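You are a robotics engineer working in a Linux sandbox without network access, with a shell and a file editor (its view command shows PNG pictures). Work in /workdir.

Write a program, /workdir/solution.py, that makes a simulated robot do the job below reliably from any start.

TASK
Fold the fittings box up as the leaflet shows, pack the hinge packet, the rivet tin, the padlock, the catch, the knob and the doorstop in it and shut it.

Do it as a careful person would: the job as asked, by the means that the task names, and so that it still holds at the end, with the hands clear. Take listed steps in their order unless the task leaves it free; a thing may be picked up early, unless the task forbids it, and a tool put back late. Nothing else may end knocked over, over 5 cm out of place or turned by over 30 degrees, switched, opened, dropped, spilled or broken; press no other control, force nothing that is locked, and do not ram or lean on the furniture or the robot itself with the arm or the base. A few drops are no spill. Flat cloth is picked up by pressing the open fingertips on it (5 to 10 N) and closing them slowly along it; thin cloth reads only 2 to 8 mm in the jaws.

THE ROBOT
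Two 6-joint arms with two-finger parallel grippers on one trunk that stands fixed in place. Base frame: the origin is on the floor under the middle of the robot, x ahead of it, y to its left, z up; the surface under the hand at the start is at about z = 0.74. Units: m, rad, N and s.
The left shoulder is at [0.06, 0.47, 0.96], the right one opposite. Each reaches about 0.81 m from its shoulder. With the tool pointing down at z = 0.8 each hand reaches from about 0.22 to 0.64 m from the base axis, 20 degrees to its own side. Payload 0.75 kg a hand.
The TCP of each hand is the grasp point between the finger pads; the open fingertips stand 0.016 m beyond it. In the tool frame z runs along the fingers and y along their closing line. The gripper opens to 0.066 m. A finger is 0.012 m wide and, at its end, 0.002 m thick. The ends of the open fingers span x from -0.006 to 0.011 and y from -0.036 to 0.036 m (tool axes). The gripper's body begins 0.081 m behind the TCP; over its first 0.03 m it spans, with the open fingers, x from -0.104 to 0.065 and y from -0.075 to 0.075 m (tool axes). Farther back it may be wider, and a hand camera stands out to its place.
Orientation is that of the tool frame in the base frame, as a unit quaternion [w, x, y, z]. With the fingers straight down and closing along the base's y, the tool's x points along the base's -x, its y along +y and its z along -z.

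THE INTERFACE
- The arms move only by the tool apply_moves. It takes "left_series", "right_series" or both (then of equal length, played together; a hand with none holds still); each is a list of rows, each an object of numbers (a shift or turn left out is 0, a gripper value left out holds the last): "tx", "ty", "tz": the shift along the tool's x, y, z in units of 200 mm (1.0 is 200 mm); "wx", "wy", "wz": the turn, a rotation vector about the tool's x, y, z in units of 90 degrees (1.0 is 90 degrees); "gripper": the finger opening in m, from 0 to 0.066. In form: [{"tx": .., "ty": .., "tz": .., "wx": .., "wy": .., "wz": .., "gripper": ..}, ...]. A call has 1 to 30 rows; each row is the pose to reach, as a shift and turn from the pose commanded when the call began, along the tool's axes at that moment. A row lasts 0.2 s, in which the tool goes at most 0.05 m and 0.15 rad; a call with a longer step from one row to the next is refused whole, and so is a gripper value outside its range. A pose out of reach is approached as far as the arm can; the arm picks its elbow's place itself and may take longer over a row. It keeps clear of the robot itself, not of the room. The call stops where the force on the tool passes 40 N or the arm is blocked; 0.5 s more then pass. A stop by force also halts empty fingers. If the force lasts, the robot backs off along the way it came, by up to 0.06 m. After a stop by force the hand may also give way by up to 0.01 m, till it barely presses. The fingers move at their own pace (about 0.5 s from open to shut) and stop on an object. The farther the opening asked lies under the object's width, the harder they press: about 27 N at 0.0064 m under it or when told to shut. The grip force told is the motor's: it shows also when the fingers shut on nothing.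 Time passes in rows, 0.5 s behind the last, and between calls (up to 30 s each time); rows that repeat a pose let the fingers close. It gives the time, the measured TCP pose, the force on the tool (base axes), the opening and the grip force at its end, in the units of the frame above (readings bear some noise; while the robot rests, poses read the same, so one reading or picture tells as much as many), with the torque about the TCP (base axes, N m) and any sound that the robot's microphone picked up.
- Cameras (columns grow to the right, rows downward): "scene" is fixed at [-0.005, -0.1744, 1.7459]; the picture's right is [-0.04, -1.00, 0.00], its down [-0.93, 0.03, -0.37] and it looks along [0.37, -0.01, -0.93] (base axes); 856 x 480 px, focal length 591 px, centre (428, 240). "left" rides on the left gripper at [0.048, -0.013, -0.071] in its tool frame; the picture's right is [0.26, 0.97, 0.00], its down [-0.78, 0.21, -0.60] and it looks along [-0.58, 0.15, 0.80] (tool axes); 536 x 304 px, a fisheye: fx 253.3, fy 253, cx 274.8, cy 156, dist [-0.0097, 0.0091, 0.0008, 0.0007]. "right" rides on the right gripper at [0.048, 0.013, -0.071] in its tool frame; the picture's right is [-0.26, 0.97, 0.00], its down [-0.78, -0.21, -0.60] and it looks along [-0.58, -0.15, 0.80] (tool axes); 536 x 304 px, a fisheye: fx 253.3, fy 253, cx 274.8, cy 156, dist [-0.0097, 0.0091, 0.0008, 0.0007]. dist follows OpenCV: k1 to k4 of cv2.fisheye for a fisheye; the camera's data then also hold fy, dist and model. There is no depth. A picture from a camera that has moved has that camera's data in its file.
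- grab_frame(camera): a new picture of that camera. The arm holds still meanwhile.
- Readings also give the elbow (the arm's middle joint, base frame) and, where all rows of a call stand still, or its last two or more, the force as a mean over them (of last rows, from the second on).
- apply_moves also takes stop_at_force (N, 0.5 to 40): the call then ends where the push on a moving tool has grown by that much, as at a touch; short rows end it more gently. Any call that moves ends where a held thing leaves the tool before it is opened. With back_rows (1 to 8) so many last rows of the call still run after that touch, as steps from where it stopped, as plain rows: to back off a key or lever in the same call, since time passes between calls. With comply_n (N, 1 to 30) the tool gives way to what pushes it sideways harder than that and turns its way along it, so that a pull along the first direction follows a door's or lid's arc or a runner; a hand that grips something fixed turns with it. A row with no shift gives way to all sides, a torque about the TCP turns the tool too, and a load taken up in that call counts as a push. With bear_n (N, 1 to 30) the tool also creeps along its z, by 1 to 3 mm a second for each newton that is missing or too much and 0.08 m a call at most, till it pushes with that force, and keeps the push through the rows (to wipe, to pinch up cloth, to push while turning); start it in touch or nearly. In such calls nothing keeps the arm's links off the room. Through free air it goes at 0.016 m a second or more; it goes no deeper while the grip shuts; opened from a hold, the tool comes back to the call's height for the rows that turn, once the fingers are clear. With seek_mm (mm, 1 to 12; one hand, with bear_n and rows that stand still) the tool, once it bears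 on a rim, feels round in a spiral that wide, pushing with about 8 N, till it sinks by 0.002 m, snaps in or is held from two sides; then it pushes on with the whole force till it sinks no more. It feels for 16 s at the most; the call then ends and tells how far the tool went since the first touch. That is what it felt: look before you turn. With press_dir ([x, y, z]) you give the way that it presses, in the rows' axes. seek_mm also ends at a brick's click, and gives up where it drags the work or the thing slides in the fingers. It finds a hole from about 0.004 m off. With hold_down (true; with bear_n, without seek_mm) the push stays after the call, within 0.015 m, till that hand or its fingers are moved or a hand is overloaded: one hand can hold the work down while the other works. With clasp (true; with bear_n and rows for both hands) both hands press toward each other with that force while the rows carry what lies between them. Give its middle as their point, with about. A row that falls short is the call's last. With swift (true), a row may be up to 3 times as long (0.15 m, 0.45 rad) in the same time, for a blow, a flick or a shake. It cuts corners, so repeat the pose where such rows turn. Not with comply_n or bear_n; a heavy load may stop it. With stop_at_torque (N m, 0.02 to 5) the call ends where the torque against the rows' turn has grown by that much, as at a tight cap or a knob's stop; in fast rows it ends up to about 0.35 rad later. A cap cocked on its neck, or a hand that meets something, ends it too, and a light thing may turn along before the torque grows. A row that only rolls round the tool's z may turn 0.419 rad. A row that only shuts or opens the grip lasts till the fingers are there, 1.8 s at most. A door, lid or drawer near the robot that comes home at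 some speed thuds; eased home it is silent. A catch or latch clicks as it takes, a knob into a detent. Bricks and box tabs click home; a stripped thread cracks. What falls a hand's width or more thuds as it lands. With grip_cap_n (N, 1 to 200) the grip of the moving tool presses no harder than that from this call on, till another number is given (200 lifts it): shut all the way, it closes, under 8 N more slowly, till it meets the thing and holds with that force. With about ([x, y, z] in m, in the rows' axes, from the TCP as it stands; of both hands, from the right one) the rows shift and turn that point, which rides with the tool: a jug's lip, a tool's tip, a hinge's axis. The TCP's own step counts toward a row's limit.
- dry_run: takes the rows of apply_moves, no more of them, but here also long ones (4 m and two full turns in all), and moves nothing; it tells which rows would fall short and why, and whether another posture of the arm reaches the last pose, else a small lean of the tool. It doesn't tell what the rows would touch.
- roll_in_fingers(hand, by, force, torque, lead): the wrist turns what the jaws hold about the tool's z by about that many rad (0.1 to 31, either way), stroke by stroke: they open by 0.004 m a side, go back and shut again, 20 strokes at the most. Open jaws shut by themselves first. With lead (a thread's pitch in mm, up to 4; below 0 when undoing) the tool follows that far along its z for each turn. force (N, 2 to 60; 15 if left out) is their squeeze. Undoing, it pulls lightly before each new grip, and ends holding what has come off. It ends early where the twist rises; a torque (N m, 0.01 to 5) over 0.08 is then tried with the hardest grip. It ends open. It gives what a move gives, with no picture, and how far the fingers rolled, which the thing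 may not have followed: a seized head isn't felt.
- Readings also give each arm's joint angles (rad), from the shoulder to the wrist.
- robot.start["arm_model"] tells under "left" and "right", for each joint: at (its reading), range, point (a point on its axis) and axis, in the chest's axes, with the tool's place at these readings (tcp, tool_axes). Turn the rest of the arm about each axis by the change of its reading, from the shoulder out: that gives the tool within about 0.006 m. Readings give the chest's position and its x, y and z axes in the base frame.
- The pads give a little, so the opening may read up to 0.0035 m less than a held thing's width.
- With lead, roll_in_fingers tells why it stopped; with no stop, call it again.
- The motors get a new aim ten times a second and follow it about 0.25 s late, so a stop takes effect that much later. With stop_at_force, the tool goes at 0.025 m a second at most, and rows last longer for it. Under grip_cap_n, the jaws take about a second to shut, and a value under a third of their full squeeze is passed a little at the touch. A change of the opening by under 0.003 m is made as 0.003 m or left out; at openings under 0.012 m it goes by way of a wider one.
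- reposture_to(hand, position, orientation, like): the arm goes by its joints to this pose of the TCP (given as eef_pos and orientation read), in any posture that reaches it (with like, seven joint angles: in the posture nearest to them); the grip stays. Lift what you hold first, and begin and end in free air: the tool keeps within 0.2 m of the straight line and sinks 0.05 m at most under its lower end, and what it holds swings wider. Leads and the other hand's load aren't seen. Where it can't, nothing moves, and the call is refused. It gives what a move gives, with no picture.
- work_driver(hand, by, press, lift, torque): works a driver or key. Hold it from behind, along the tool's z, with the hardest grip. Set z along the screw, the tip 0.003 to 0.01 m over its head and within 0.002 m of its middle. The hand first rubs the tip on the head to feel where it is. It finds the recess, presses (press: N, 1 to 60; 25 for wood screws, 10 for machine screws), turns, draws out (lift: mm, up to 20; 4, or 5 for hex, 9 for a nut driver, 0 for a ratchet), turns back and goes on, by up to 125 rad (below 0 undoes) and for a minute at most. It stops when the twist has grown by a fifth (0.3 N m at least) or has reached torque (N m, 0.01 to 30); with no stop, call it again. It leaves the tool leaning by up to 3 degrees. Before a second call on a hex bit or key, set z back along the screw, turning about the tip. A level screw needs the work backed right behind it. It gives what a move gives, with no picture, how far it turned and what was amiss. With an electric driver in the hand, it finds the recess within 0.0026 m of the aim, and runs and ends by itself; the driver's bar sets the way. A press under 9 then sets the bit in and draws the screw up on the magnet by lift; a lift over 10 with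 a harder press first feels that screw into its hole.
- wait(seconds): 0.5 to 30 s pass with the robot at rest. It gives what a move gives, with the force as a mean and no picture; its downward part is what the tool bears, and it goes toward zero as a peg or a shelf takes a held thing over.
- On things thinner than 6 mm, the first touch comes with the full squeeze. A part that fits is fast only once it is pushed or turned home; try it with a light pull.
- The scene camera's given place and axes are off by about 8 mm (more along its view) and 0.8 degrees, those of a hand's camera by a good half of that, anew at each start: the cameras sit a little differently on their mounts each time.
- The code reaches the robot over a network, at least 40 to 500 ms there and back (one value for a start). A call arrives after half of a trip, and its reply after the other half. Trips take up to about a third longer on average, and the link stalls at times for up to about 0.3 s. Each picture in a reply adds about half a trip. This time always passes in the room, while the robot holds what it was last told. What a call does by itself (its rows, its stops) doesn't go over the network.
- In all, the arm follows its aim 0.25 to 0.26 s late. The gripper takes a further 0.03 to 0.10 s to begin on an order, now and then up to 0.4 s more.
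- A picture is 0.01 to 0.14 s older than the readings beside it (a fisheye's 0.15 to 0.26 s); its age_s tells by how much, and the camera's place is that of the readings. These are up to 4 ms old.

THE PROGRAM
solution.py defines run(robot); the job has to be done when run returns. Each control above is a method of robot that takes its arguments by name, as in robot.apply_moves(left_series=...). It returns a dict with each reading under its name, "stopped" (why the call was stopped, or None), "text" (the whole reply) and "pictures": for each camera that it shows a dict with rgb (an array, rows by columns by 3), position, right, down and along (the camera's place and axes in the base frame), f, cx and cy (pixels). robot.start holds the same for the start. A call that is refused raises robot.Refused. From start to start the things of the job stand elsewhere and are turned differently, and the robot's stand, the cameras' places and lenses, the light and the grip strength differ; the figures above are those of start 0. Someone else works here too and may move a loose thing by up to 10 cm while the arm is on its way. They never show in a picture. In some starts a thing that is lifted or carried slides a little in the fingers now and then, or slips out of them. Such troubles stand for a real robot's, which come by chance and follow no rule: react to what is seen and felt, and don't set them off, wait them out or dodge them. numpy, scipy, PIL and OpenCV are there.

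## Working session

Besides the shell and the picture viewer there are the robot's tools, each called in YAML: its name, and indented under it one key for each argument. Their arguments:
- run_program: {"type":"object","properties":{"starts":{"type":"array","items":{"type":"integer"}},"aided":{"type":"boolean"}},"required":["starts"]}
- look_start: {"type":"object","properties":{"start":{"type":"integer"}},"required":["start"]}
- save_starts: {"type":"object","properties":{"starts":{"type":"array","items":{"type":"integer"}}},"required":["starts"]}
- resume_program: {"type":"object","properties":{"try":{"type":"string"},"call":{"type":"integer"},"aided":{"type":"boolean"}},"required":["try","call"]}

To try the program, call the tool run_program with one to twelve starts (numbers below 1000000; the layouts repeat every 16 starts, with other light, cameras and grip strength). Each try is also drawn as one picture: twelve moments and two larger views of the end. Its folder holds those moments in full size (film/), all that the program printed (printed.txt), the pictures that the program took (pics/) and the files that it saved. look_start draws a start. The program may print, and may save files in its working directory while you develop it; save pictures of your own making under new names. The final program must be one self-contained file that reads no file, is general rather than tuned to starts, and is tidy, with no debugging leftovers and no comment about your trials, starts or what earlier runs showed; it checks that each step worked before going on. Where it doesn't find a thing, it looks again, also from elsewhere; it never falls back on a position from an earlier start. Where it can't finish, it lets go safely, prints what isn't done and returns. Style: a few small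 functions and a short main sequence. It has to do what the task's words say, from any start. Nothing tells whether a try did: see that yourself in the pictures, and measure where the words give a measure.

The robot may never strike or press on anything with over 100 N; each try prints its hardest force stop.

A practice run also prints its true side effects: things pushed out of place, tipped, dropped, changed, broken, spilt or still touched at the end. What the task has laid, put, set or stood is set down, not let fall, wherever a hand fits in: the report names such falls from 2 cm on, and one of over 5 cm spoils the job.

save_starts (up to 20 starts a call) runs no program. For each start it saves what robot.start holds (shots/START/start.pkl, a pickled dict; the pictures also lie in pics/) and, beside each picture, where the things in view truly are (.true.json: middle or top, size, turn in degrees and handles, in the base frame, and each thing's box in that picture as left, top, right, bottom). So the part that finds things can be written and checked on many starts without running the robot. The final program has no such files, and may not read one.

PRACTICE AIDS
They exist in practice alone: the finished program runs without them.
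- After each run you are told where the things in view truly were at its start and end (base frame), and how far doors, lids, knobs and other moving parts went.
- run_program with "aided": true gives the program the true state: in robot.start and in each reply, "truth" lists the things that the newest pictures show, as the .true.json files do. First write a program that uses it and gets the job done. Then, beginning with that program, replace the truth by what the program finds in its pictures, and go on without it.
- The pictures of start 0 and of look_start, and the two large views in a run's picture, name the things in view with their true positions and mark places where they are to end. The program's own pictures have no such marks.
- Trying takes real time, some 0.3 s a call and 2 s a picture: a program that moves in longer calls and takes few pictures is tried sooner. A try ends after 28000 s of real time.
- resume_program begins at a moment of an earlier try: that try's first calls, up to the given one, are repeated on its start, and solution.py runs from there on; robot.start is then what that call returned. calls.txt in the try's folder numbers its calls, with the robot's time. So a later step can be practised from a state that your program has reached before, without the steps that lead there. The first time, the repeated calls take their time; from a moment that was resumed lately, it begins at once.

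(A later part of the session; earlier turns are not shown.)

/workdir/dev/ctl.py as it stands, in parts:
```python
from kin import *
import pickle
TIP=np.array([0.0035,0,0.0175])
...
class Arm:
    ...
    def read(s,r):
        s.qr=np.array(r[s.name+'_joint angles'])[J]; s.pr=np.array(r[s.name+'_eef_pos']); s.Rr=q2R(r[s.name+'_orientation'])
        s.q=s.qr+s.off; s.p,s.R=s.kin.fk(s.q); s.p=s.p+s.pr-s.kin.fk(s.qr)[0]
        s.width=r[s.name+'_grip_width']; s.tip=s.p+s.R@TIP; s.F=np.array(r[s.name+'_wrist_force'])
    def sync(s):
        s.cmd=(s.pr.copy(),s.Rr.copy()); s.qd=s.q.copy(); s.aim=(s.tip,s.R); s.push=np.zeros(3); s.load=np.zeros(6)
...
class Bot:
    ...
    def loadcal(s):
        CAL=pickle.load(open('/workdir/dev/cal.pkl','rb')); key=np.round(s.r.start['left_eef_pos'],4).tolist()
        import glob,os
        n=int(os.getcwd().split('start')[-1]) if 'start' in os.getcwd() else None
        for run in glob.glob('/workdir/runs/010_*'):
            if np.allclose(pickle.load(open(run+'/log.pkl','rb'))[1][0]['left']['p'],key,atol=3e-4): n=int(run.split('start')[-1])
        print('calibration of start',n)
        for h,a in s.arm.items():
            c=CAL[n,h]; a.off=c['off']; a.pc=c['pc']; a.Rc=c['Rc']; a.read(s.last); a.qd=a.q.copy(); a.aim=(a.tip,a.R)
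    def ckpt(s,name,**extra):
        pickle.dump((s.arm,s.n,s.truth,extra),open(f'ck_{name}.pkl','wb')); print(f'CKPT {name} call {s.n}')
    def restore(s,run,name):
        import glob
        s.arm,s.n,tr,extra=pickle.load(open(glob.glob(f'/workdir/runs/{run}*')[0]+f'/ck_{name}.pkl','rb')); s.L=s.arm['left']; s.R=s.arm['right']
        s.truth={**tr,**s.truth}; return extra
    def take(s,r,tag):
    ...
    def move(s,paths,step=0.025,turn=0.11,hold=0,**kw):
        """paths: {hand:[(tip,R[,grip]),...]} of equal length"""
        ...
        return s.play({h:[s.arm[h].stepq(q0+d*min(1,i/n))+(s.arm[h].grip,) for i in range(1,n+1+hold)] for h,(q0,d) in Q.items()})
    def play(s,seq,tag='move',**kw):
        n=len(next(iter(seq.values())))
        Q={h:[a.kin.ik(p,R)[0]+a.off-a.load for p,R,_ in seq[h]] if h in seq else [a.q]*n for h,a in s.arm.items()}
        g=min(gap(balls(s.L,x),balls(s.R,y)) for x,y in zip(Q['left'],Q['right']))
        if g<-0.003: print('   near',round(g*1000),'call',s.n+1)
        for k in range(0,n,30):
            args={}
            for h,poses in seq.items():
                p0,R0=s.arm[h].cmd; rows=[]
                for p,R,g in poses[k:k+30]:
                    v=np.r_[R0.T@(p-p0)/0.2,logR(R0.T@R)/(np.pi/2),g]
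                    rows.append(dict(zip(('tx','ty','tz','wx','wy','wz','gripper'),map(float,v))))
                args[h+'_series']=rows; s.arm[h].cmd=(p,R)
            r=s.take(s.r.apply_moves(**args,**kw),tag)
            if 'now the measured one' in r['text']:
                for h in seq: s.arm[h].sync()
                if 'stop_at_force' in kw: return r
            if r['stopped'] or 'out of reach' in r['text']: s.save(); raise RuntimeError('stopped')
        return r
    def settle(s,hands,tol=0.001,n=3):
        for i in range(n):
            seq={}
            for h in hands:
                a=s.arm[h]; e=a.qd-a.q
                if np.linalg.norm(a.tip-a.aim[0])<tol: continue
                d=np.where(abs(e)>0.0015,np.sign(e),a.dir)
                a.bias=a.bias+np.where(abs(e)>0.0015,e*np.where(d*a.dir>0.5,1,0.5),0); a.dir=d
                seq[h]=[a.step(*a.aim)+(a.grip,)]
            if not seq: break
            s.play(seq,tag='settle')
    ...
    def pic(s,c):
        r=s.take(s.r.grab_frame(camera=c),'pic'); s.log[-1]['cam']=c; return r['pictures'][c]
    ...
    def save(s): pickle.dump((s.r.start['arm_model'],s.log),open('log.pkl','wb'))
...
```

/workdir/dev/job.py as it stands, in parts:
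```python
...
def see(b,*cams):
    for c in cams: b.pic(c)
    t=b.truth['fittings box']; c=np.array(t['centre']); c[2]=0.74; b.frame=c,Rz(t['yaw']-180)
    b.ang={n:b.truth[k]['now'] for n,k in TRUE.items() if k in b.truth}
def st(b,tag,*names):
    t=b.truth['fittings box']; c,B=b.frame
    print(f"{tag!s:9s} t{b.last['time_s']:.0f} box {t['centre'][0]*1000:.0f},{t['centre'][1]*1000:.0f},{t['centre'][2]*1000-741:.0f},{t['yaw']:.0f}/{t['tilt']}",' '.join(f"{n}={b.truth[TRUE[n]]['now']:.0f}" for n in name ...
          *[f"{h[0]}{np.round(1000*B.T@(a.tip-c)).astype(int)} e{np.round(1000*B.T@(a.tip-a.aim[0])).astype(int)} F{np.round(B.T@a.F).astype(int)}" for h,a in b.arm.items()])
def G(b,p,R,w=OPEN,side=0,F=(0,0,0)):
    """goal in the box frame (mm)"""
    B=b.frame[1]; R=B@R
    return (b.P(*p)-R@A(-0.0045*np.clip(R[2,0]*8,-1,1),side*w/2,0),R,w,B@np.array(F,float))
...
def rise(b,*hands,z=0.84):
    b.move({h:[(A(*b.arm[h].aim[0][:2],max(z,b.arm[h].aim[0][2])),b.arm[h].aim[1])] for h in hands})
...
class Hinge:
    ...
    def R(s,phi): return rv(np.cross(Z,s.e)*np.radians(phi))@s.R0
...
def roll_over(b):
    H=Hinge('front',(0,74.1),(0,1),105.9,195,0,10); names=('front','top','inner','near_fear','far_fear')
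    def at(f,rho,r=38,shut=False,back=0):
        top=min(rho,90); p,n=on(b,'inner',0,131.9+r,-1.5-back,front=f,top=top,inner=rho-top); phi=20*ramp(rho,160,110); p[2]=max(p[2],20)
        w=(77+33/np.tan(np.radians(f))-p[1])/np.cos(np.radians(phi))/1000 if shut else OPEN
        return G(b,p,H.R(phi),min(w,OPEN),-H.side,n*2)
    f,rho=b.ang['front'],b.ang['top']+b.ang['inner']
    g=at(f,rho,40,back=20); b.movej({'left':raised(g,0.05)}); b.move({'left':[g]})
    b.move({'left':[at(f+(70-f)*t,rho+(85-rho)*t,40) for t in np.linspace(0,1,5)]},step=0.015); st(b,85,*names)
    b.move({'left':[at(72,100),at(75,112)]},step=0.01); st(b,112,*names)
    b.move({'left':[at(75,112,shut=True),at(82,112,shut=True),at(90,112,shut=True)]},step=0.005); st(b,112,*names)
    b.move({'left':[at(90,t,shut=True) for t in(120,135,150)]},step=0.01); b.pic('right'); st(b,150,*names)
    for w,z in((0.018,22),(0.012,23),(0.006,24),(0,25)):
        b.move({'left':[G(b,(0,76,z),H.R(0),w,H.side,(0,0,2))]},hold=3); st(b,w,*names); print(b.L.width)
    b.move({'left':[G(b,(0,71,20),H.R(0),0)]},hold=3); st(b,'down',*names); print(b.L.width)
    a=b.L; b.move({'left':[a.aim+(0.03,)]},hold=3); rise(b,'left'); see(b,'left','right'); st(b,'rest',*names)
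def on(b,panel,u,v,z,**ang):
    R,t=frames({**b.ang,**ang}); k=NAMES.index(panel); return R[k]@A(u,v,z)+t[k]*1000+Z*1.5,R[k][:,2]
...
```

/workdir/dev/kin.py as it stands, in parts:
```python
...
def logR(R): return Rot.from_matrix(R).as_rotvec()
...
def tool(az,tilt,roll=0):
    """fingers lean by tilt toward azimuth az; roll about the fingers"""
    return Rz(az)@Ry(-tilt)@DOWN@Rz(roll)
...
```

resume_program:
  try: "035_start3"
  call: 151
  aided: true

```text
start 3: the program ran to its end; ended at 260 s after 16 calls; force stops 0; side effects: order box is still touched; picture: runs/038_start3/film.png
truly, at the start (base frame, m): fittings box middle [0.431, 0.046, 0.741], turned 175.0 degrees; hinge packet middle [0.342, -0.304, 0.75], turned -164.0 degrees; fittings box inside top [0.431, 0.045, 0.743], turned 175.0 degrees; rivet tin middle [0.45, -0.361, 0.75], turned 37.0 degrees; padlock middle [0.686, -0.288, 0.748], turned 63.0 degrees; catch middle [0.304, 0.286, 0.748], turned -53.0 degrees; knob middle [0.542, 0.375, 0.752], turned 35.0 degrees; doorstop middle [0.468, 0.294, 0.751], turned -63.0 degrees; fittings box right front ear middle [0.318, 0.157, 0.741], turned to -0.0 degrees (shut 90.0, open 0.0); fittings box inner wall middle [0.445, 0.203, 0.741], turned to -0.0 degrees (shut 90.0, open 0.0); fittings box wall top middle [0.442, 0.174, 0.741], turned to -0.0 degrees (shut 90.0, open 0.0); fittings box front wall middle [0.44, 0.146, 0.741], turned to -0.0 degrees (shut 90.0, open 0.0); fittings box right lid wing middle [0.302, -0.14, 0.741], turned to 0.0 degrees (shut 90.0, open 0.0); fittings box lid middle [0.413, -0.147, 0.741], turned to 0.0 degrees (shut 90.0, open 0.0); fittings box right back ear middle [0.3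, -0.041, 0.741], turned to 0.0 degrees (shut 90.0, open 0.0); fittings box right side middle [0.309, 0.058, 0.741], turned to 0.0 degrees (shut 90.0, open 0.0)
truly, at the end (base frame, m): fittings box middle [0.397, 0.074, 0.741], turned -178.0 degrees; fittings box inside top [0.397, 0.072, 0.743], turned -178.0 degrees; rivet tin middle [0.45, -0.361, 0.75], turned 37.0 degrees; padlock middle [0.686, -0.288, 0.748], turned 63.0 degrees; catch middle [0.304, 0.286, 0.748], turned -53.0 degrees; knob middle [0.542, 0.375, 0.752], turned 35.0 degrees; doorstop middle [0.468, 0.294, 0.751], turned -63.0 degrees; fittings box back wall middle [0.399, -0.026, 0.741], turned to 0.2 degrees (shut 90.0, open 0.0); fittings box wall top middle [0.395, 0.145, 0.794], turned to 69.7 degrees (shut 90.0, open 0.0); fittings box inner wall middle [0.395, 0.141, 0.77], turned to 108.5 degrees (shut 90.0, open 0.0); fittings box front wall middle [0.395, 0.148, 0.767], turned to 89.8 degrees (shut 90.0, open 0.0); fittings box left back ear middle [0.497, -0.023, 0.767], turned to -0.5 degrees (shut 90.0, open 0.0); fittings box right back ear middle [0.299, -0.028, 0.767], turned to -5.6 degrees (shut 90.0, open 0.0); fittings box left front ear middle [0.463, 0.147, 0.768], turned to 89.6 degrees (shut 90.0, open 0.0); fittings box left side middle [0.494, 0.077, 0.767], turned to 88.4 degrees (shut 90.0, open 0.0); fittings box right side middle [0.299, 0.071, 0.767], turned to 88.4 degrees (shut 90.0, open 0.0)
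truly, parts that move: fittings box right front ear turns from 90 (shut) to 0 (open) degrees: -0 at the start, -0 to 96.6 on the way, 89.6 at the end; fittings box inner wall turns from 90 (shut) to 0 (open) degrees: -0 at the start, -0 to 108.6 on the way, 108.5 at the end; fittings box wall top turns from 90 (shut) to 0 (open) degrees: -0 at the start, -0 to 96.3 on the way, 69.7 at the end; fittings box front wall turns from 90 (shut) to 0 (open) degrees: -0 at the start, -0 to 90.5 on the way, 89.8 at the end; fittings box right lid wing turns from 90 (shut) to 0 (open) degrees: 0 at the start, 0 to 0 on the way, 0 at the end; fittings box lid turns from 90 (shut) to 0 (open) degrees: 0 at the start, -0.4 to 0 on the way, -0.4 at the end; fittings box right back ear turns from 90 (shut) to 0 (open) degrees: 0 at the start, -5.6 to 0 on the way, -5.6 at the end; fittings box right side turns from 90 (shut) to 0 (open) degrees: 0 at the start, 0 to 88.4 on the way, 88.4 at the end
85        t243 box 398,73,0,-179/0 front=79 top=68 inner=5 near_fear=97 far_fear=96 l[ 4 81 60] e[0 0 0] F[-6  7  6] r[  0 -55   3] e[-1 -6 -2] F[ 1  1 26]
112       t244 box 398,73,0,-179/0 front=83 top=92 inner=10 near_fear=96 far_fear=97 l[ 4 72 40] e[ 0 -2  1] F[-5  5  6] r[  0 -55   3] e[-1 -6 -2] F[ 1  1 26]
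112       t246 box 398,73,0,-179/0 front=81 top=83 inner=32 near_fear=89 far_fear=90 l[ 9 58 35] e[4 4 2] F[-6  7 11] r[  0 -55   3] e[-1 -6 -2] F[ 1  2 26]
150       t247 box 398,73,0,-179/0 front=88 top=96 inner=52 near_fear=90 far_fear=90 l[ 7 63 21] e[3 1 1] F[-5  4  5] r[  0 -55   3] e[-1 -6 -2] F[ 0  2 27]
0.018     t249 box 398,73,2,-179/1 front=89 top=96 inner=64 near_fear=90 far_fear=90 l[ 7 65 24] e[ 3 -2  1] F[-5  6  1] r[  0 -55   3] e[-1 -6 -2] F[ 1  0 26]
0.02
0.012     t251 box 398,73,3,-179/2 front=89 top=87 inner=77 near_fear=90 far_fear=90 l[ 7 66 26] e[ 2 -4  3] F[ 11 -14  -8] r[  0 -54   4] e[-1 -6 -2] F[ 1  1 26]
0.0173
0.006     t252 box 397,74,3,-179/2 front=89 top=83 inner=83 near_fear=90 far_fear=90 l[ 6 67 27] e[ 2 -6  2] F[ 12 -16  -8] r[  0 -54   4] e[-1 -6 -2] F[ 2  1 27]
0.016
0         t254 box 396,74,3,-178/2 front=89 top=72 inner=101 near_fear=90 far_fear=90 l[ 5 69 28] e[ 1 -7  2] F[ 10 -14  -7] r[ -1 -54   4] e[-2 -6 -2] F[ 0  0 26]
0.0118
down      t256 box 397,74,0,-178/0 front=90 top=69 inner=105 near_fear=90 far_fear=90 l[ 5 70 23] e[ 1 -1  2] F[-10  11  10] r[ -1 -54   3] e[-2 -6 -2] F[ 1  1 26]
0.011
rest      t260 box 397,74,0,-178/0 front=90 top=70 inner=108 near_fear=90 far_fear=90 l[ 6 70 99] e[ 0  1 -1] F[ 1 -1 -7] r[ -1 -55   3] e[-2 -6 -2] F[-1 -1 26]
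CKPT rolled call 167
```

```bash
cd /workdir && python3 - <<'E'
s=open('dev/job.py').read()
i=s.index("    for w,z in((0.018,22)"); j=s.index('def on(')
s=s[:i]+'''    def pinch(v,z,phi,w=None):
        a=np.radians(phi); g=G(b,(0,v,z),H.R(phi),((75.6-v)*np.cos(a)-(52-z)*np.sin(a)-2)/1000,-H.side); return g[:2]+(g[2] if w is None else w,)
    b.move({'left':[pinch(45,13,-12)]},step=0.005); st(b,'low',*names); print(b.L.width)
    for v,w in((52,None),(59,None),(66,0)):
        b.move({'left':[pinch(v,12,-12,w)]},hold=3); st(b,v,*names); print(b.L.width)
    a=b.L; b.move({'left':[a.aim+(0.03,)]},hold=3); rise(b,'left'); see(b,'left','right'); st(b,'rest',*names)
'''+s[j:]
open('dev/job.py','w').write(s)
E
```

```text
(no output)
```

resume_program:
  try: "035_start3"
  call: 151
  aided: true

```text
start 3: the program crashed; ended at 248 s after 6 calls; force stops 0; side effects: order box is still touched; order box inner is still touched; picture: runs/039_start3/film.png
truly, at the start (base frame, m): fittings box middle [0.431, 0.046, 0.741], turned 175.0 degrees; hinge packet middle [0.342, -0.304, 0.75], turned -164.0 degrees; fittings box inside top [0.431, 0.045, 0.743], turned 175.0 degrees; rivet tin middle [0.45, -0.361, 0.75], turned 37.0 degrees; padlock middle [0.686, -0.288, 0.748], turned 63.0 degrees; catch middle [0.304, 0.286, 0.748], turned -53.0 degrees; knob middle [0.542, 0.375, 0.752], turned 35.0 degrees; doorstop middle [0.468, 0.294, 0.751], turned -63.0 degrees; fittings box right front ear middle [0.318, 0.157, 0.741], turned to -0.0 degrees (shut 90.0, open 0.0); fittings box inner wall middle [0.445, 0.203, 0.741], turned to -0.0 degrees (shut 90.0, open 0.0); fittings box wall top middle [0.442, 0.174, 0.741], turned to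 -0.0 degrees (shut 90.0, open 0.0); fittings box front wall middle [0.44, 0.146, 0.741], turned to -0.0 degrees (shut 90.0, open 0.0); fittings box right lid wing middle [0.302, -0.14, 0.741], turned to 0.0 degrees (shut 90.0, open 0.0); fittings box lid middle [0.413, -0.147, 0.741], turned to 0.0 degrees (shut 90.0, open 0.0); fittings box right back ear middle [0.3, -0.041, 0.741], turned to 0.0 degrees (shut 90.0, open 0.0); fittings box right side middle [0.309, 0.058, 0.741], turned to 0.0 degrees (shut 90.0, open 0.0)
truly, at the end (base frame, m): fittings box middle [0.398, 0.074, 0.741], turned -179.0 degrees; hinge packet middle [0.342, -0.304, 0.75], turned -164.0 degrees; fittings box inside top [0.398, 0.072, 0.743], turned -179.0 degrees; rivet tin middle [0.45, -0.361, 0.75], turned 37.0 degrees; padlock middle [0.686, -0.288, 0.748], turned 63.0 degrees; catch middle [0.304, 0.286, 0.748], turned -53.0 degrees; knob middle [0.542, 0.375, 0.752], turned 35.0 degrees; doorstop middle [0.468, 0.294, 0.751], turned -63.0 degrees; fittings box inner wall middle [0.397, 0.128, 0.771], turned to 52.9 degrees (shut 90.0, open 0.0); fittings box wall top middle [0.397, 0.146, 0.792], turned to 94.6 degrees (shut 90.0, open 0.0); fittings box front wall middle [0.397, 0.148, 0.767], turned to 88.4 degrees (shut 90.0, open 0.0); fittings box back wall middle [0.4, -0.026, 0.742], turned to 0.2 degrees (shut 90.0, open 0.0); fittings box left front ear middle [0.464, 0.146, 0.767], turned to 89.5 degrees (shut 90.0, open 0.0); fittings box right front ear middle [0.329, 0.143, 0.767], turned to 89.5 degrees (shut 90.0, open 0.0); fittings box left back ear middle [0.497, -0.024, 0.767], turned to -0.6 degrees (shut 90.0, open 0.0); fittings box right back ear middle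 [0.3, -0.027, 0.767], turned to -5.6 degrees (shut 90.0, open 0.0)
truly, parts that move: fittings box right front ear turns from 90 (shut) to 0 (open) degrees: -0 at the start, -0 to 96.6 on the way, 89.5 at the end; fittings box inner wall turns from 90 (shut) to 0 (open) degrees: -0 at the start, -0 to 53.1 on the way, 52.9 at the end; fittings box wall top turns from 90 (shut) to 0 (open) degrees: -0 at the start, -0 to 94.6 on the way, 94.6 at the end; fittings box front wall turns from 90 (shut) to 0 (open) degrees: -0 at the start, -0 to 88.4 on the way, 88.4 at the end; fittings box right lid wing turns from 90 (shut) to 0 (open) degrees: 0 at the start, 0 to 0 on the way, 0 at the end; fittings box lid turns from 90 (shut) to 0 (open) degrees: 0 at the start, -0.4 to 0 on the way, -0.4 at the end; fittings box right back ear turns from 90 (shut) to 0 (open) degrees: 0 at the start, -5.6 to 0 on the way, -5.6 at the end; fittings box right side turns from 90 (shut) to 0 (open) degrees: 0 at the start, 0 to 74.6 on the way, 74.6 at the end
85        t243 box 398,73,0,-179/0 front=79 top=68 inner=5 near_fear=97 far_fear=96 l[ 4 81 60] e[0 0 0] F[-6  7  6] r[  0 -55   3] e[-1 -6 -2] F[ 1  1 26]
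112       t244 box 398,73,0,-179/0 front=83 top=92 inner=10 near_fear=96 far_fear=97 l[ 4 72 40] e[ 0 -2  1] F[-5  5  6] r[  0 -55   3] e[-1 -6 -2] F[ 1  1 26]
112       t246 box 398,73,0,-179/0 front=81 top=83 inner=32 near_fear=89 far_fear=90 l[ 8 58 35] e[4 4 2] F[-6  7 11] r[  0 -55   3] e[-1 -6 -2] F[ 1  2 26]
   !! stopped in row 3 (left hand): the held thing left the tool; the commanded pose is now the measured one
Traceback (most recent call last):
  File "solution.py", line 5, in run
    roll_over(b)
    ~~~~~~~~~^^^
  File "/workdir/dev/job.py", line 83, in roll_over
    b.move({'left':[at(90,t,shut=True) for t in(120,135,150)]},step=0.01); b.pic('right'); st(b,150,*names)
    ~~~~~~^^^^^^^^^^^^^^^^^^^^^^^^^^^^^^^^^^^^^^^^^^^^^^^^^^^^^^^^^^^^^^^
  File "/workdir/dev/ctl.py", line 85, in move
    return s.play(seq,**kw)
           ~~~~~~^^^^^^^^^^
  File "/workdir/dev/ctl.py", line 112, in play
    if r['stopped'] or 'out of reach' in r['text']: s.save(); raise RuntimeError('stopped')
                                                              ^^^^^^^^^^^^^^^^^^^^^^^^^^^^^
RuntimeError: stopped
```

```bash
cd /workdir && python3 - <<'E'
s=open('dev/ctl.py').read()
old=s[s.index("        for k in range(0,n,30):"):s.index("    def settle(")]
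new='''        k=0
        while k<n:
            args={}
            for h,poses in seq.items():
                p0,R0=s.arm[h].cmd; rows=[]
                for p,R,g in poses[k:k+30]:
                    v=np.r_[R0.T@(p-p0)/0.2,logR(R0.T@R)/(np.pi/2),np.clip(g,0,0.066)]
                    rows.append(dict(zip(('tx','ty','tz','wx','wy','wz','gripper'),map(float,v))))
                args[h+'_series']=rows; s.arm[h].cmd=(p,R)
            r=s.take(s.r.apply_moves(**args,**kw),tag)
            if 'left the tool' in (r['stopped'] or '') and not carry:
                for h in seq: s.arm[h].cmd=(s.arm[h].pr.copy(),s.arm[h].Rr.copy())
                k+=max(0,int(re.search(r'row (\\d+)',r['text']).group(1))-1); continue
            k+=30
            if 'now the measured one' in r['text']:
                for h in seq: s.arm[h].sync()
                if 'stop_at_force' in kw or 'left the tool' in r['text']: return r
            if r['stopped'] or 'out of reach' in r['text']: s.save(); raise RuntimeError('stopped')
        return r
'''
s=s.replace(old,new).replace("def play(s,seq,tag='move',**kw):","def play(s,seq,tag='move',carry=False,**kw):").replace("import pickle","import pickle,re")
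open('dev/ctl.py','w').write(s)
E
```

```text
(no output)
```

resume_program:
  try: "035_start3"
  call: 151
  aided: true

```text
start 3: the program ran to its end; ended at 261 s after 17 calls; force stops 0; side effects: none; picture: runs/040_start3/film.png
truly, at the start (base frame, m): fittings box middle [0.431, 0.046, 0.741], turned 175.0 degrees; hinge packet middle [0.342, -0.304, 0.75], turned -164.0 degrees; fittings box inside top [0.431, 0.045, 0.743], turned 175.0 degrees; rivet tin middle [0.45, -0.361, 0.75], turned 37.0 degrees; padlock middle [0.686, -0.288, 0.748], turned 63.0 degrees; catch middle [0.304, 0.286, 0.748], turned -53.0 degrees; knob middle [0.542, 0.375, 0.752], turned 35.0 degrees; doorstop middle [0.468, 0.294, 0.751], turned -63.0 degrees; fittings box right front ear middle [0.318, 0.157, 0.741], turned to -0.0 degrees (shut 90.0, open 0.0); fittings box inner wall middle [0.445, 0.203, 0.741], turned to -0.0 degrees (shut 90.0, open 0.0); fittings box wall top middle [0.442, 0.174, 0.741], turned to -0.0 degrees (shut 90.0, open 0.0); fittings box front wall middle [0.44, 0.146, 0.741], turned to -0.0 degrees (shut 90.0, open 0.0); fittings box right lid wing middle [0.302, -0.14, 0.741], turned to 0.0 degrees (shut 90.0, open 0.0); fittings box lid middle [0.413, -0.147, 0.741], turned to 0.0 degrees (shut 90.0, open 0.0); fittings box right back ear middle [0.3, -0.041, 0.741], turned to 0.0 degrees (shut 90.0, open 0.0); fittings box right side middle [0.309, 0.058, 0.741], turned to 0.0 degrees (shut 90.0, open 0.0)
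truly, at the end (base frame, m): fittings box middle [0.398, 0.081, 0.741], turned -179.0 degrees; hinge packet middle [0.342, -0.304, 0.75], turned -164.0 degrees; fittings box inside top [0.398, 0.079, 0.743], turned -179.0 degrees; rivet tin middle [0.45, -0.361, 0.75], turned 37.0 degrees; padlock middle [0.686, -0.288, 0.748], turned 63.0 degrees; catch middle [0.304, 0.286, 0.748], turned -53.0 degrees; knob middle [0.542, 0.375, 0.752], turned 35.0 degrees; doorstop middle [0.468, 0.294, 0.751], turned -63.0 degrees; fittings box back wall middle [0.4, -0.019, 0.742], turned to 0.1 degrees (shut 90.0, open 0.0); fittings box inner wall middle [0.397, 0.162, 0.798], turned to 48.3 degrees (shut 90.0, open 0.0); fittings box wall top middle [0.397, 0.186, 0.785], turned to 56.3 degrees (shut 90.0, open 0.0); fittings box left back ear middle [0.5, -0.016, 0.767], turned to -0.5 degrees (shut 90.0, open 0.0); fittings box front wall middle [0.397, 0.171, 0.761], turned to 51.0 degrees (shut 90.0, open 0.0); fittings box right back ear middle [0.298, -0.02, 0.767], turned to -5.6 degrees (shut 90.0, open 0.0); fittings box left front ear middle [0.468, 0.158, 0.771], turned to 80.8 degrees (shut 90.0, open 0.0); fittings box left side middle [0.498, 0.083, 0.767], turned to 81.9 degrees (shut 90.0, open 0.0)
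truly, parts that move: fittings box right front ear turns from 90 (shut) to 0 (open) degrees: -0 at the start, -0 to 96.6 on the way, 89.4 at the end; fittings box inner wall turns from 90 (shut) to 0 (open) degrees: -0 at the start, -0 to 92.7 on the way, 48.3 at the end; fittings box wall top turns from 90 (shut) to 0 (open) degrees: -0 at the start, -0 to 97.3 on the way, 56.3 at the end; fittings box front wall turns from 90 (shut) to 0 (open) degrees: -0 at the start, -0 to 90.5 on the way, 51 at the end; fittings box right lid wing turns from 90 (shut) to 0 (open) degrees: 0 at the start, 0 to 0 on the way, 0 at the end; fittings box lid turns from 90 (shut) to 0 (open) degrees: 0 at the start, -0.4 to 0 on the way, -0.4 at the end; fittings box right back ear turns from 90 (shut) to 0 (open) degrees: 0 at the start, -5.6 to 0 on the way, -5.6 at the end; fittings box right side turns from 90 (shut) to 0 (open) degrees: 0 at the start, 0 to 74.6 on the way, 74.6 at the end
85        t243 box 398,73,0,-179/0 front=79 top=68 inner=5 near_fear=97 far_fear=96 l[ 4 81 60] e[0 0 0] F[-6  7  6] r[  0 -55   3] e[-1 -6 -2] F[ 1  1 26]
112       t244 box 398,73,0,-179/0 front=83 top=92 inner=10 near_fear=96 far_fear=97 l[ 4 72 40] e[ 0 -2  1] F[-5  5  6] r[  0 -55   3] e[-1 -6 -2] F[ 1  1 26]
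112       t246 box 398,73,0,-179/0 front=81 top=83 inner=32 near_fear=89 far_fear=90 l[ 8 58 35] e[4 4 2] F[-6  7 11] r[  0 -55   3] e[-1 -6 -2] F[ 1  2 26]
   !! stopped in row 3 (left hand): the held thing left the tool; the commanded pose is now the measured one
150       t249 box 398,74,0,-179/0 front=88 top=94 inner=51 near_fear=90 far_fear=90 l[ 6 62 22] e[ 2 -1  2] F[-3  2  0] r[  0 -54   4] e[-1 -6 -1] F[1 1 0]
   near -16 call 160
low       t251 box 400,77,1,-180/1 front=90 top=95 inner=50 near_fear=92 far_fear=92 l[11 64 24] e[7 1 7] F[-7 12  3] r[  1 -54   4] e[ 0 -6 -1] F[0 1 0]
0.0348
   near -14 call 161
   !! stopped in row 2 (left hand): the held thing left the tool; the commanded pose is now the measured one
52        t253 box 399,75,1,-179/0 front=90 top=97 inner=56 near_fear=90 far_fear=90 l[ 9 66 23] e[4 0 7] F[-2  3 -2] r[  1 -55   4] e[ 0 -6 -1] F[-2 -1  0]
0.028
   near -12 call 163
59        t255 box 399,74,1,-179/1 front=90 top=96 inner=62 near_fear=90 far_fear=90 l[ 9 66 24] e[ 5 -4  9] F[  8 -11   0] r[  1 -55   4] e[ 0 -6 -1] F[-1 -2  0]
0.0243
   near -9 call 164
66        t256 box 400,73,3,-180/2 front=90 top=75 inner=93 near_fear=90 far_fear=90 l[11 67 29] e[ 6 -7 14] F[ 6 -8  2] r[  1 -55   5] e[ 0 -7 -1] F[-2 -1 -1]
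0.0165
   near -8 call 165
   near -13 call 166
rest      t260 box 398,81,0,-179/0 front=51 top=56 inner=48 near_fear=89 far_fear=81 l[  7  65 107] e[ 3 -1  7] F[ 1 -1 -7] r[  1 -63   5] e[ 0 -6 -1] F[-1 -2  0]
CKPT rolled call 168
```

```bash
cd /workdir && python3 - <<'E'
s=open('dev/ctl.py').read()
s=s.replace('''                for h in seq: s.arm[h].cmd=(s.arm[h].pr.copy(),s.arm[h].Rr.copy())
''','''                for h,a in s.arm.items():
                    seq.setdefault(h,[a.cmd+(a.grip,)]*n); a.cmd=(a.pr.copy(),a.Rr.copy())
''').replace("for h in seq: s.arm[h].sync()","for h in s.arm: s.arm[h].sync()")
open('dev/ctl.py','w').write(s)
E
cat > solution.py <<'E'
import sys; sys.path.insert(0,'/workdir/dev')
from job import *
def run(robot):
    b=Bot(robot); b.__dict__.update(b.restore('038','rolled')); g=b.g
    H=Hinge('front',(0,74.1),(0,1),105.9,195,0,10); names=('front','top','inner')
    b.move({'left':[G(b,(0,70,60),H.R(0),0.03),G(b,(0,70,11),H.R(0),0.03)]}); b.settle(['left']); st(b,'low',*names)
    for i in range(2):
        r=b.move({'left':[G(b,(0,70,11),H.R(0),0)]},hold=5); st(b,'shut',*names); print(b.L.width)
        if i==0: print(r['text'])
        r=b.move({'left':[G(b,(0,70,11),H.R(0),0.02)]},hold=3); st(b,'open',*names); print(b.L.width)
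    b.pic('right')
    rise(b,'left'); see(b,'left','right'); st(b,'rest',*names)
    b.ckpt('rolled',frame=b.frame,ang=b.ang,g=g)
    b.save()
E
```

```text
(no output)
```

resume_program:
  try: "038_start3"
  call: 167
  aided: true

```text
start 3: the program ran to its end; ended at 274 s after 12 calls; force stops 0; side effects: order box is still touched; picture: runs/041_start3/film.png
truly, at the start (base frame, m): fittings box middle [0.431, 0.046, 0.741], turned 175.0 degrees; hinge packet middle [0.342, -0.304, 0.75], turned -164.0 degrees; fittings box inside top [0.431, 0.045, 0.743], turned 175.0 degrees; rivet tin middle [0.45, -0.361, 0.75], turned 37.0 degrees; padlock middle [0.686, -0.288, 0.748], turned 63.0 degrees; catch middle [0.304, 0.286, 0.748], turned -53.0 degrees; knob middle [0.542, 0.375, 0.752], turned 35.0 degrees; doorstop middle [0.468, 0.294, 0.751], turned -63.0 degrees; fittings box right front ear middle [0.318, 0.157, 0.741], turned to -0.0 degrees (shut 90.0, open 0.0); fittings box inner wall middle [0.445, 0.203, 0.741], turned to -0.0 degrees (shut 90.0, open 0.0); fittings box wall top middle [0.442, 0.174, 0.741], turned to -0.0 degrees (shut 90.0, open 0.0); fittings box front wall middle [0.44, 0.146, 0.741], turned to -0.0 degrees (shut 90.0, open 0.0); fittings box right lid wing middle [0.302, -0.14, 0.741], turned to 0.0 degrees (shut 90.0, open 0.0); fittings box lid middle [0.413, -0.147, 0.741], turned to 0.0 degrees (shut 90.0, open 0.0); fittings box right back ear middle [0.3, -0.041, 0.741], turned to 0.0 degrees (shut 90.0, open 0.0); fittings box right side middle [0.309, 0.058, 0.741], turned to 0.0 degrees (shut 90.0, open 0.0)
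truly, at the end (base frame, m): fittings box middle [0.397, 0.074, 0.741], turned -178.0 degrees; hinge packet middle [0.342, -0.304, 0.75], turned -164.0 degrees; fittings box inside top [0.397, 0.072, 0.743], turned -178.0 degrees; rivet tin middle [0.45, -0.361, 0.75], turned 37.0 degrees; padlock middle [0.686, -0.288, 0.748], turned 63.0 degrees; catch middle [0.304, 0.286, 0.748], turned -53.0 degrees; knob middle [0.542, 0.375, 0.752], turned 35.0 degrees; doorstop middle [0.468, 0.294, 0.751], turned -63.0 degrees; fittings box back wall middle [0.399, -0.026, 0.742], turned to 0.3 degrees (shut 90.0, open 0.0); fittings box wall top middle [0.395, 0.145, 0.794], turned to 69.7 degrees (shut 90.0, open 0.0); fittings box inner wall middle [0.395, 0.141, 0.77], turned to 108.3 degrees (shut 90.0, open 0.0); fittings box front wall middle [0.395, 0.148, 0.767], turned to 89.8 degrees (shut 90.0, open 0.0); fittings box left back ear middle [0.497, -0.023, 0.767], turned to -0.5 degrees (shut 90.0, open 0.0); fittings box right back ear middle [0.299, -0.028, 0.767], turned to -5.6 degrees (shut 90.0, open 0.0); fittings box left front ear middle [0.463, 0.147, 0.768], turned to 89.6 degrees (shut 90.0, open 0.0); fittings box left side middle [0.494, 0.077, 0.767], turned to 88.3 degrees (shut 90.0, open 0.0)
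truly, parts that move: fittings box right front ear turns from 90 (shut) to 0 (open) degrees: -0 at the start, -0 to 96.6 on the way, 89.6 at the end; fittings box inner wall turns from 90 (shut) to 0 (open) degrees: -0 at the start, -0 to 109.4 on the way, 108.3 at the end; fittings box wall top turns from 90 (shut) to 0 (open) degrees: -0 at the start, -0 to 96.3 on the way, 69.7 at the end; fittings box front wall turns from 90 (shut) to 0 (open) degrees: -0 at the start, -0 to 90.5 on the way, 89.8 at the end; fittings box right lid wing turns from 90 (shut) to 0 (open) degrees: 0 at the start, 0 to 0 on the way, 0 at the end; fittings box lid turns from 90 (shut) to 0 (open) degrees: 0 at the start, -0.4 to 0 on the way, -0.4 at the end; fittings box right back ear turns from 90 (shut) to 0 (open) degrees: 0 at the start, -5.6 to 0 on the way, -5.6 at the end; fittings box right side turns from 90 (shut) to 0 (open) degrees: 0 at the start, 0 to 74.6 on the way, 74.6 at the end
low       t264 box 397,74,0,-178/0 front=90 top=70 inner=108 l[ 6 71 13] e[2 1 2] F[ 0  1 -7] r[ -1 -55   3] e[-2 -6 -2] F[ 0  0 27]
shut      t266 box 397,74,1,-178/0 front=90 top=71 inner=109 l[ 6 70 14] e[2 0 2] F[ 0  1 -1] r[ -1 -55   4] e[-2 -6 -2] F[-1  0 26]
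0.0083
time_s: 266.1
left_eef_pos: [0.4013, 0.1422, 0.7723]
left_orientation: [0.087, -0.039, 0.995, -0.007]
left_wrist_force: [-0.2, 0.5, -1.3]
left_mean force: [-0.07, -0.09, -1.73]
left_moment: [-0.21, -0.1, -0.08]
left_grip_width: 0.0083
left_finger_force: 33.0
left_joint angles: [0.817, 0.625, 0.0, 1.672, -0.183, 0.73, 1.025]
left_elbow: [0.213, 0.307, 1.168]
right_eef_pos: [0.3908, 0.018, 0.759]
right_orientation: [-0.202, 0.694, -0.665, -0.187]
right_wrist_force: [-0.7, 0.4, 26.2]
right_mean force: [-0.03, 0.22, 26.59]
right_moment: [0.03, 0.86, -0.08]
right_grip_width: 0.0658
right_finger_force: 0.0
right_joint angles: [0.86, 0.86, 0.0, 1.365, 0.667, 0.572, -1.258]
right_elbow: [0.2329, -0.2679, 1.111]
left joints allow a turn about the tool's z of: [4.014, -1.92]
chest position: [-0.0002, -0.0, 0.96]
chest axes: [[1.0, 0.0, 0.0003], [0.0, 1.0, -0.0001], [-0.0003, 0.0001, 1.0]]
open      t268 box 397,74,0,-178/0 front=90 top=70 inner=108 l[ 7 70 14] e[2 0 3] F[ 0 -1 -6] r[ -1 -55   3] e[-2 -6 -2] F[ 0  0 27]
0.0203
shut      t270 box 397,74,1,-178/0 front=90 top=71 inner=109 l[ 7 70 15] e[3 0 3] F[ 2 -3  0] r[ -1 -55   4] e[-2 -6 -2] F[ 1  1 26]
0.0083
open      t272 box 397,74,0,-178/0 front=90 top=70 inner=108 l[ 7 70 16] e[3 0 4] F[-2  1 -5] r[ -1 -55   3] e[-2 -6 -2] F[ 0  1 26]
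0.0203
rest      t273 box 397,74,0,-178/0 front=90 top=70 inner=108 l[  6  71 101] e[1 1 1] F[ 0  0 -6] r[ -1 -55   3] e[-2 -6 -2] F[ 0  0 27]
CKPT rolled call 179
```

```bash
cd /workdir && cat > solution.py <<'E'
import sys; sys.path.insert(0,'/workdir/dev')
from job import *
def run(robot):
    b=Bot(robot); b.__dict__.update(b.restore('041','rolled')); g=b.g
    H=Hinge('front',(0,74.1),(0,1),105.9,195,0,10); names=('front','top','inner')
    b.move({'left':[G(b,(0,70,60),H.R(0),0.03),G(b,(0,70,20),H.R(0),0.03)]}); b.settle(['left']); st(b,'low',*names)
    b.move({'left':[G(b,(0,70,65),H.R(0),0.03)]})
    R=tool(-90,15)
    b.move({'left':[G(b,(0,68,65),R,0.02)]});  b.settle(['left']); b.pic('right')
    for f in(0,5,10,15):
        r=b.move({'left':[G(b,(0,68,53),R,0.02,F=(0,0,-f))]},hold=2,step=0.003); st(b,f,*names)
    b.pic('right')
    rise(b,'left'); see(b,'left','right'); st(b,'rest',*names)
    b.ckpt('rolled',frame=b.frame,ang=b.ang,g=g)
    b.save()
E
```

```text
(no output)
```

resume_program:
  try: "041_start3"
  call: 179
  aided: true

```text
start 3: the program ran to its end; ended at 293 s after 18 calls; force stops 0; side effects: order box is still touched; picture: runs/042_start3/film.png
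truly, at the start (base frame, m): fittings box middle [0.431, 0.046, 0.741], turned 175.0 degrees; hinge packet middle [0.342, -0.304, 0.75], turned -164.0 degrees; fittings box inside top [0.431, 0.045, 0.743], turned 175.0 degrees; rivet tin middle [0.45, -0.361, 0.75], turned 37.0 degrees; padlock middle [0.686, -0.288, 0.748], turned 63.0 degrees; catch middle [0.304, 0.286, 0.748], turned -53.0 degrees; knob middle [0.542, 0.375, 0.752], turned 35.0 degrees; doorstop middle [0.468, 0.294, 0.751], turned -63.0 degrees; fittings box right front ear middle [0.318, 0.157, 0.741], turned to -0.0 degrees (shut 90.0, open 0.0); fittings box inner wall middle [0.445, 0.203, 0.741], turned to -0.0 degrees (shut 90.0, open 0.0); fittings box wall top middle [0.442, 0.174, 0.741], turned to -0.0 degrees (shut 90.0, open 0.0); fittings box front wall middle [0.44, 0.146, 0.741], turned to -0.0 degrees (shut 90.0, open 0.0); fittings box right lid wing middle [0.302, -0.14, 0.741], turned to 0.0 degrees (shut 90.0, open 0.0); fittings box lid middle [0.413, -0.147, 0.741], turned to 0.0 degrees (shut 90.0, open 0.0); fittings box right back ear middle [0.3, -0.041, 0.741], turned to 0.0 degrees (shut 90.0, open 0.0); fittings box right side middle [0.309, 0.058, 0.741], turned to 0.0 degrees (shut 90.0, open 0.0)
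truly, at the end (base frame, m): fittings box middle [0.397, 0.074, 0.741], turned -178.0 degrees; hinge packet middle [0.342, -0.304, 0.75], turned -164.0 degrees; fittings box inside top [0.397, 0.072, 0.743], turned -178.0 degrees; rivet tin middle [0.45, -0.361, 0.75], turned 37.0 degrees; padlock middle [0.686, -0.288, 0.748], turned 63.0 degrees; catch middle [0.304, 0.286, 0.748], turned -53.0 degrees; knob middle [0.542, 0.375, 0.752], turned 35.0 degrees; fittings box back wall middle [0.399, -0.026, 0.742], turned to 0.3 degrees (shut 90.0, open 0.0); fittings box wall top middle [0.395, 0.145, 0.794], turned to 69.9 degrees (shut 90.0, open 0.0); fittings box inner wall middle [0.395, 0.141, 0.77], turned to 107.5 degrees (shut 90.0, open 0.0); fittings box front wall middle [0.395, 0.148, 0.767], turned to 89.7 degrees (shut 90.0, open 0.0); fittings box left back ear middle [0.497, -0.023, 0.767], turned to -0.5 degrees (shut 90.0, open 0.0); fittings box right back ear middle [0.299, -0.028, 0.767], turned to -5.6 degrees (shut 90.0, open 0.0); fittings box left front ear middle [0.463, 0.147, 0.768], turned to 89.6 degrees (shut 90.0, open 0.0); fittings box left side middle [0.494, 0.076, 0.767], turned to 88.3 degrees (shut 90.0, open 0.0); fittings box right side middle [0.299, 0.071, 0.767], turned to 88.3 degrees (shut 90.0, open 0.0)
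truly, parts that move: fittings box right front ear turns from 90 (shut) to 0 (open) degrees: -0 at the start, -0 to -0 on the way, -0 at the end; fittings box inner wall turns from 90 (shut) to 0 (open) degrees: -0 at the start, -0 to 109.4 on the way, 107.5 at the end; fittings box wall top turns from 90 (shut) to 0 (open) degrees: -0 at the start, -0 to 71.1 on the way, 69.9 at the end; fittings box front wall turns from 90 (shut) to 0 (open) degrees: -0 at the start, -0 to 89.9 on the way, 89.7 at the end; fittings box right lid wing turns from 90 (shut) to 0 (open) degrees: 0 at the start, 0 to 0 on the way, 0 at the end; fittings box lid turns from 90 (shut) to 0 (open) degrees: 0 at the start, 0 to 0 on the way, 0 at the end; fittings box right back ear turns from 90 (shut) to 0 (open) degrees: 0 at the start, -5.6 to 0 on the way, -5.6 at the end; fittings box right side turns from 90 (shut) to 0 (open) degrees: 0 at the start, 0 to 88.4 on the way, 88.3 at the end
low       t278 box 397,74,0,-178/0 front=90 top=70 inner=108 l[ 8 69 24] e[ 3 -1  3] F[ 4 -5 -6] r[ -1 -55   3] e[-2 -6 -2] F[ 0  1 27]
0         t288 box 397,74,0,-178/0 front=90 top=70 inner=108 l[ 0 64 56] e[0 0 2] F[1 0 7] r[ -1 -55   3] e[-2 -6 -2] F[ 2  1 26]
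5         t289 box 397,74,0,-178/0 front=90 top=70 inner=108 l[ 0 64 56] e[0 0 1] F[-2  0 10] r[ -1 -55   3] e[-2 -6 -2] F[ 1  1 26]
10        t290 box 397,74,0,-178/0 front=90 top=70 inner=108 l[ 0 64 55] e[0 0 1] F[ 1 -2 16] r[ -1 -55   3] e[-2 -6 -2] F[ 0  2 26]
15        t291 box 397,74,0,-178/0 front=90 top=70 inner=107 l[ 0 64 55] e[0 0 1] F[-3  0 20] r[ -1 -55   3] e[-2 -6 -2] F[ 1  1 26]
rest      t293 box 397,74,0,-178/0 front=90 top=70 inner=108 l[  2  64 102] e[2 1 2] F[ 0 -1 -6] r[ -1 -55   3] e[-2 -6 -2] F[ 0  0 27]
CKPT rolled call 197
```

```bash
cd /workdir && ls runs/042_start3/pics runs/041_start3/pics; python3 - <<'E'
import cv2,glob,numpy as np
fs=sorted(glob.glob('runs/042_start3/pics/*.png'))
out=[]
for f in fs[-2:]:
    im=cv2.rotate(cv2.imread(f),cv2.ROTATE_180); im=(255*(im/255.)**0.7).astype(np.uint8)
    out.append(cv2.resize(im,None,fx=2.6,fy=2.6,interpolation=cv2.INTER_CUBIC))
cv2.imwrite('tmp/a.png',np.vstack(out))
E
```

```text
runs/041_start3/pics:
203_right.json
203_right.png
213_right.json
213_right.png
215_left.json
215_left.png
216_right.json
216_right.png

runs/042_start3/pics:
218_right.json
218_right.png
228_right.json
228_right.png
234_right.json
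234_right.png
236_left.json
236_left.png
237_right.json
237_right.png
```

View /workdir/tmp/a.png

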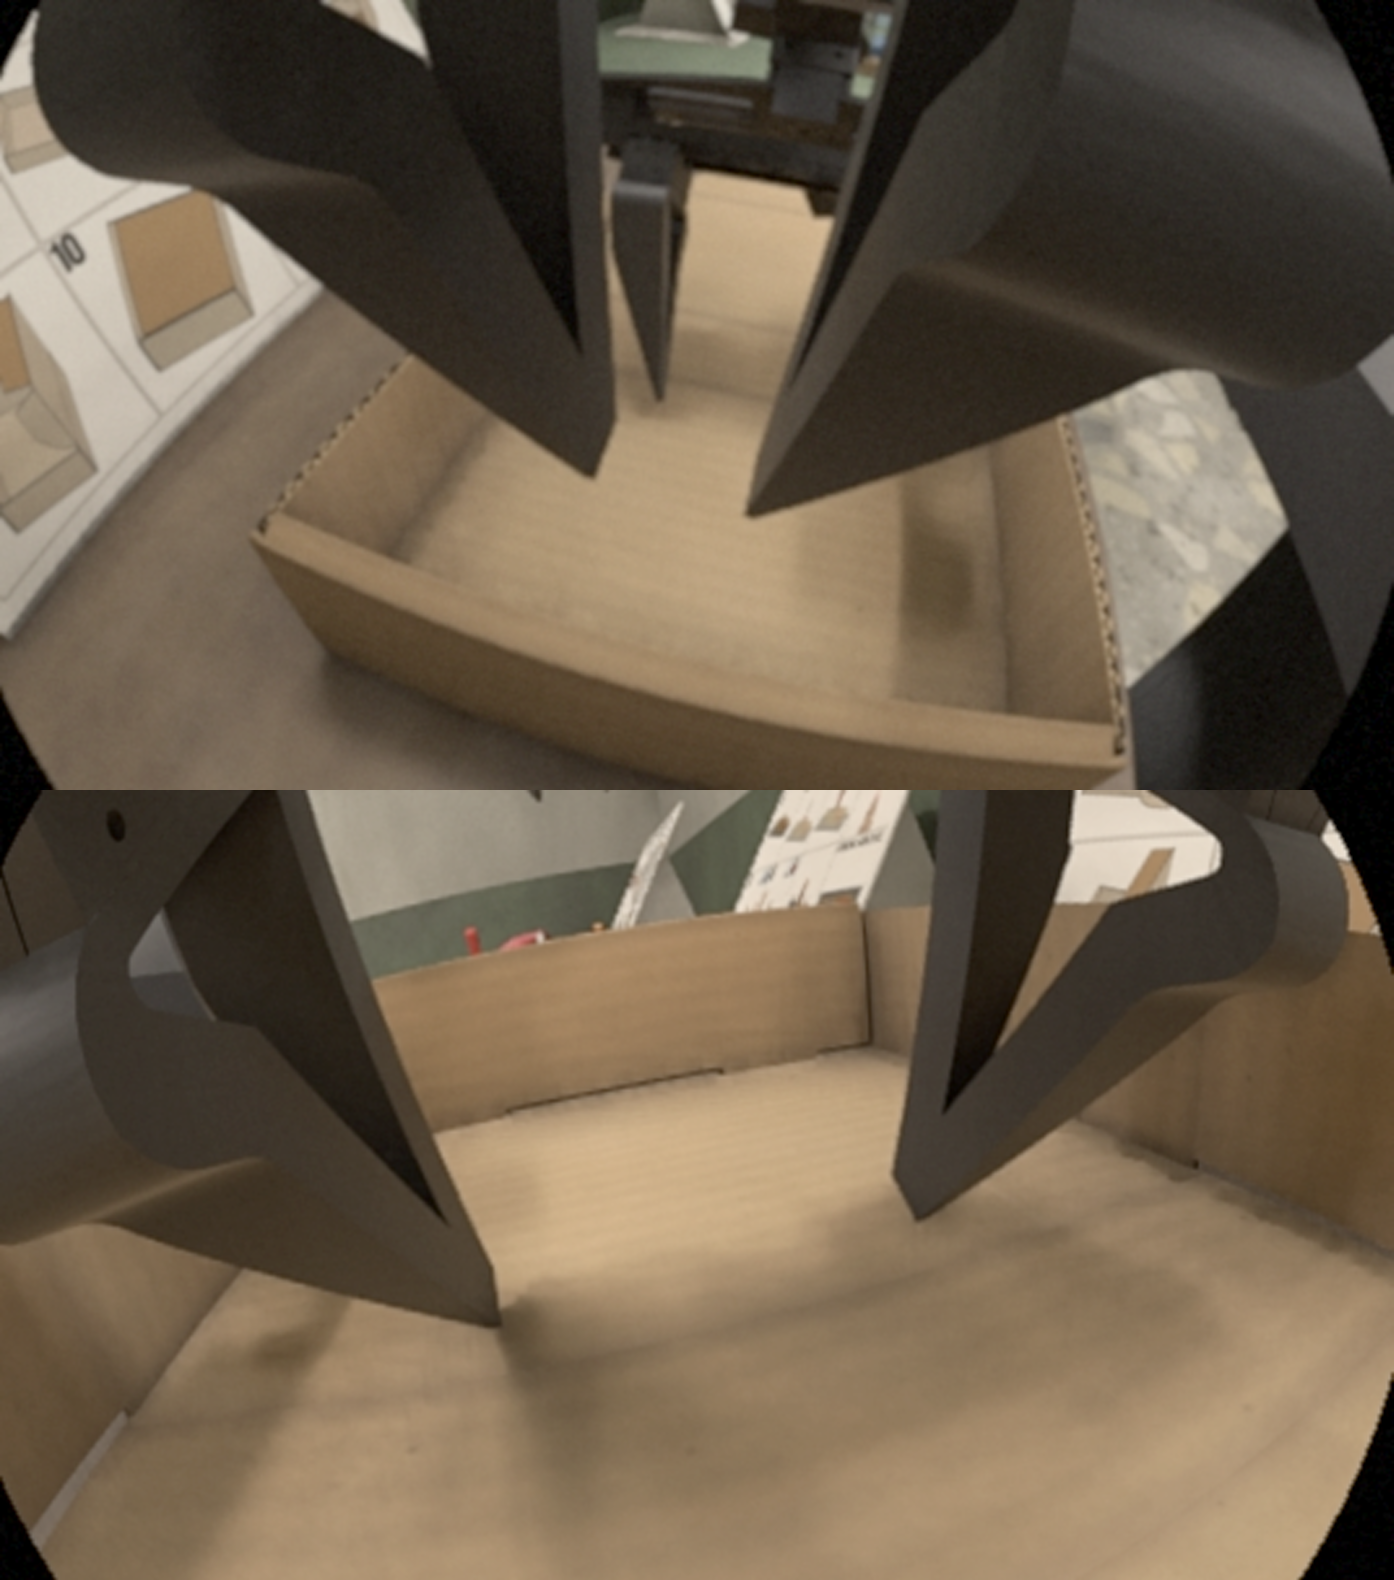

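```bash
cd /workdir && cat > solution.py <<'E'
import sys; sys.path.insert(0,'/workdir/dev')
from job import *
def run(robot):
    b=Bot(robot); b.__dict__.update(b.restore('041','rolled')); g=b.g
    H=Hinge('front',(0,74.1),(0,1),105.9,195,0,10); names=('front','top','inner')
    b.move({'left':[G(b,(0,70,60),H.R(0),0.03),G(b,(0,70,24),H.R(0),0.03)]}); b.settle(['left']); st(b,'low',*names)
    r=b.move({'left':[G(b,(0,70,24),H.R(0),0)]},hold=5); st(b,'shut',*names); print(b.L.width)
    r=b.move({'left':[G(b,(0,70,24),H.R(0),0)]},hold=5,grip_cap_n=8); st(b,'cap',*names); print(b.L.width,r['left_finger_force'])
    for z in(20,16,12):
        r=b.move({'left':[G(b,(0,70,z),H.R(0),0,F=(0,0,-8))]},hold=2,step=0.002); st(b,z,*names); print(b.L.width,r['left_finger_force'])
    r=b.move({'left':[G(b,(0,70,12),H.R(0),0.025)]},hold=3,grip_cap_n=200); st(b,'open',*names); print(b.L.width)
    rise(b,'left'); see(b,'left','right'); st(b,'rest',*names)
    b.ckpt('rolled',frame=b.frame,ang=b.ang,g=g)
    b.save()
E
```

```text
(no output)
```

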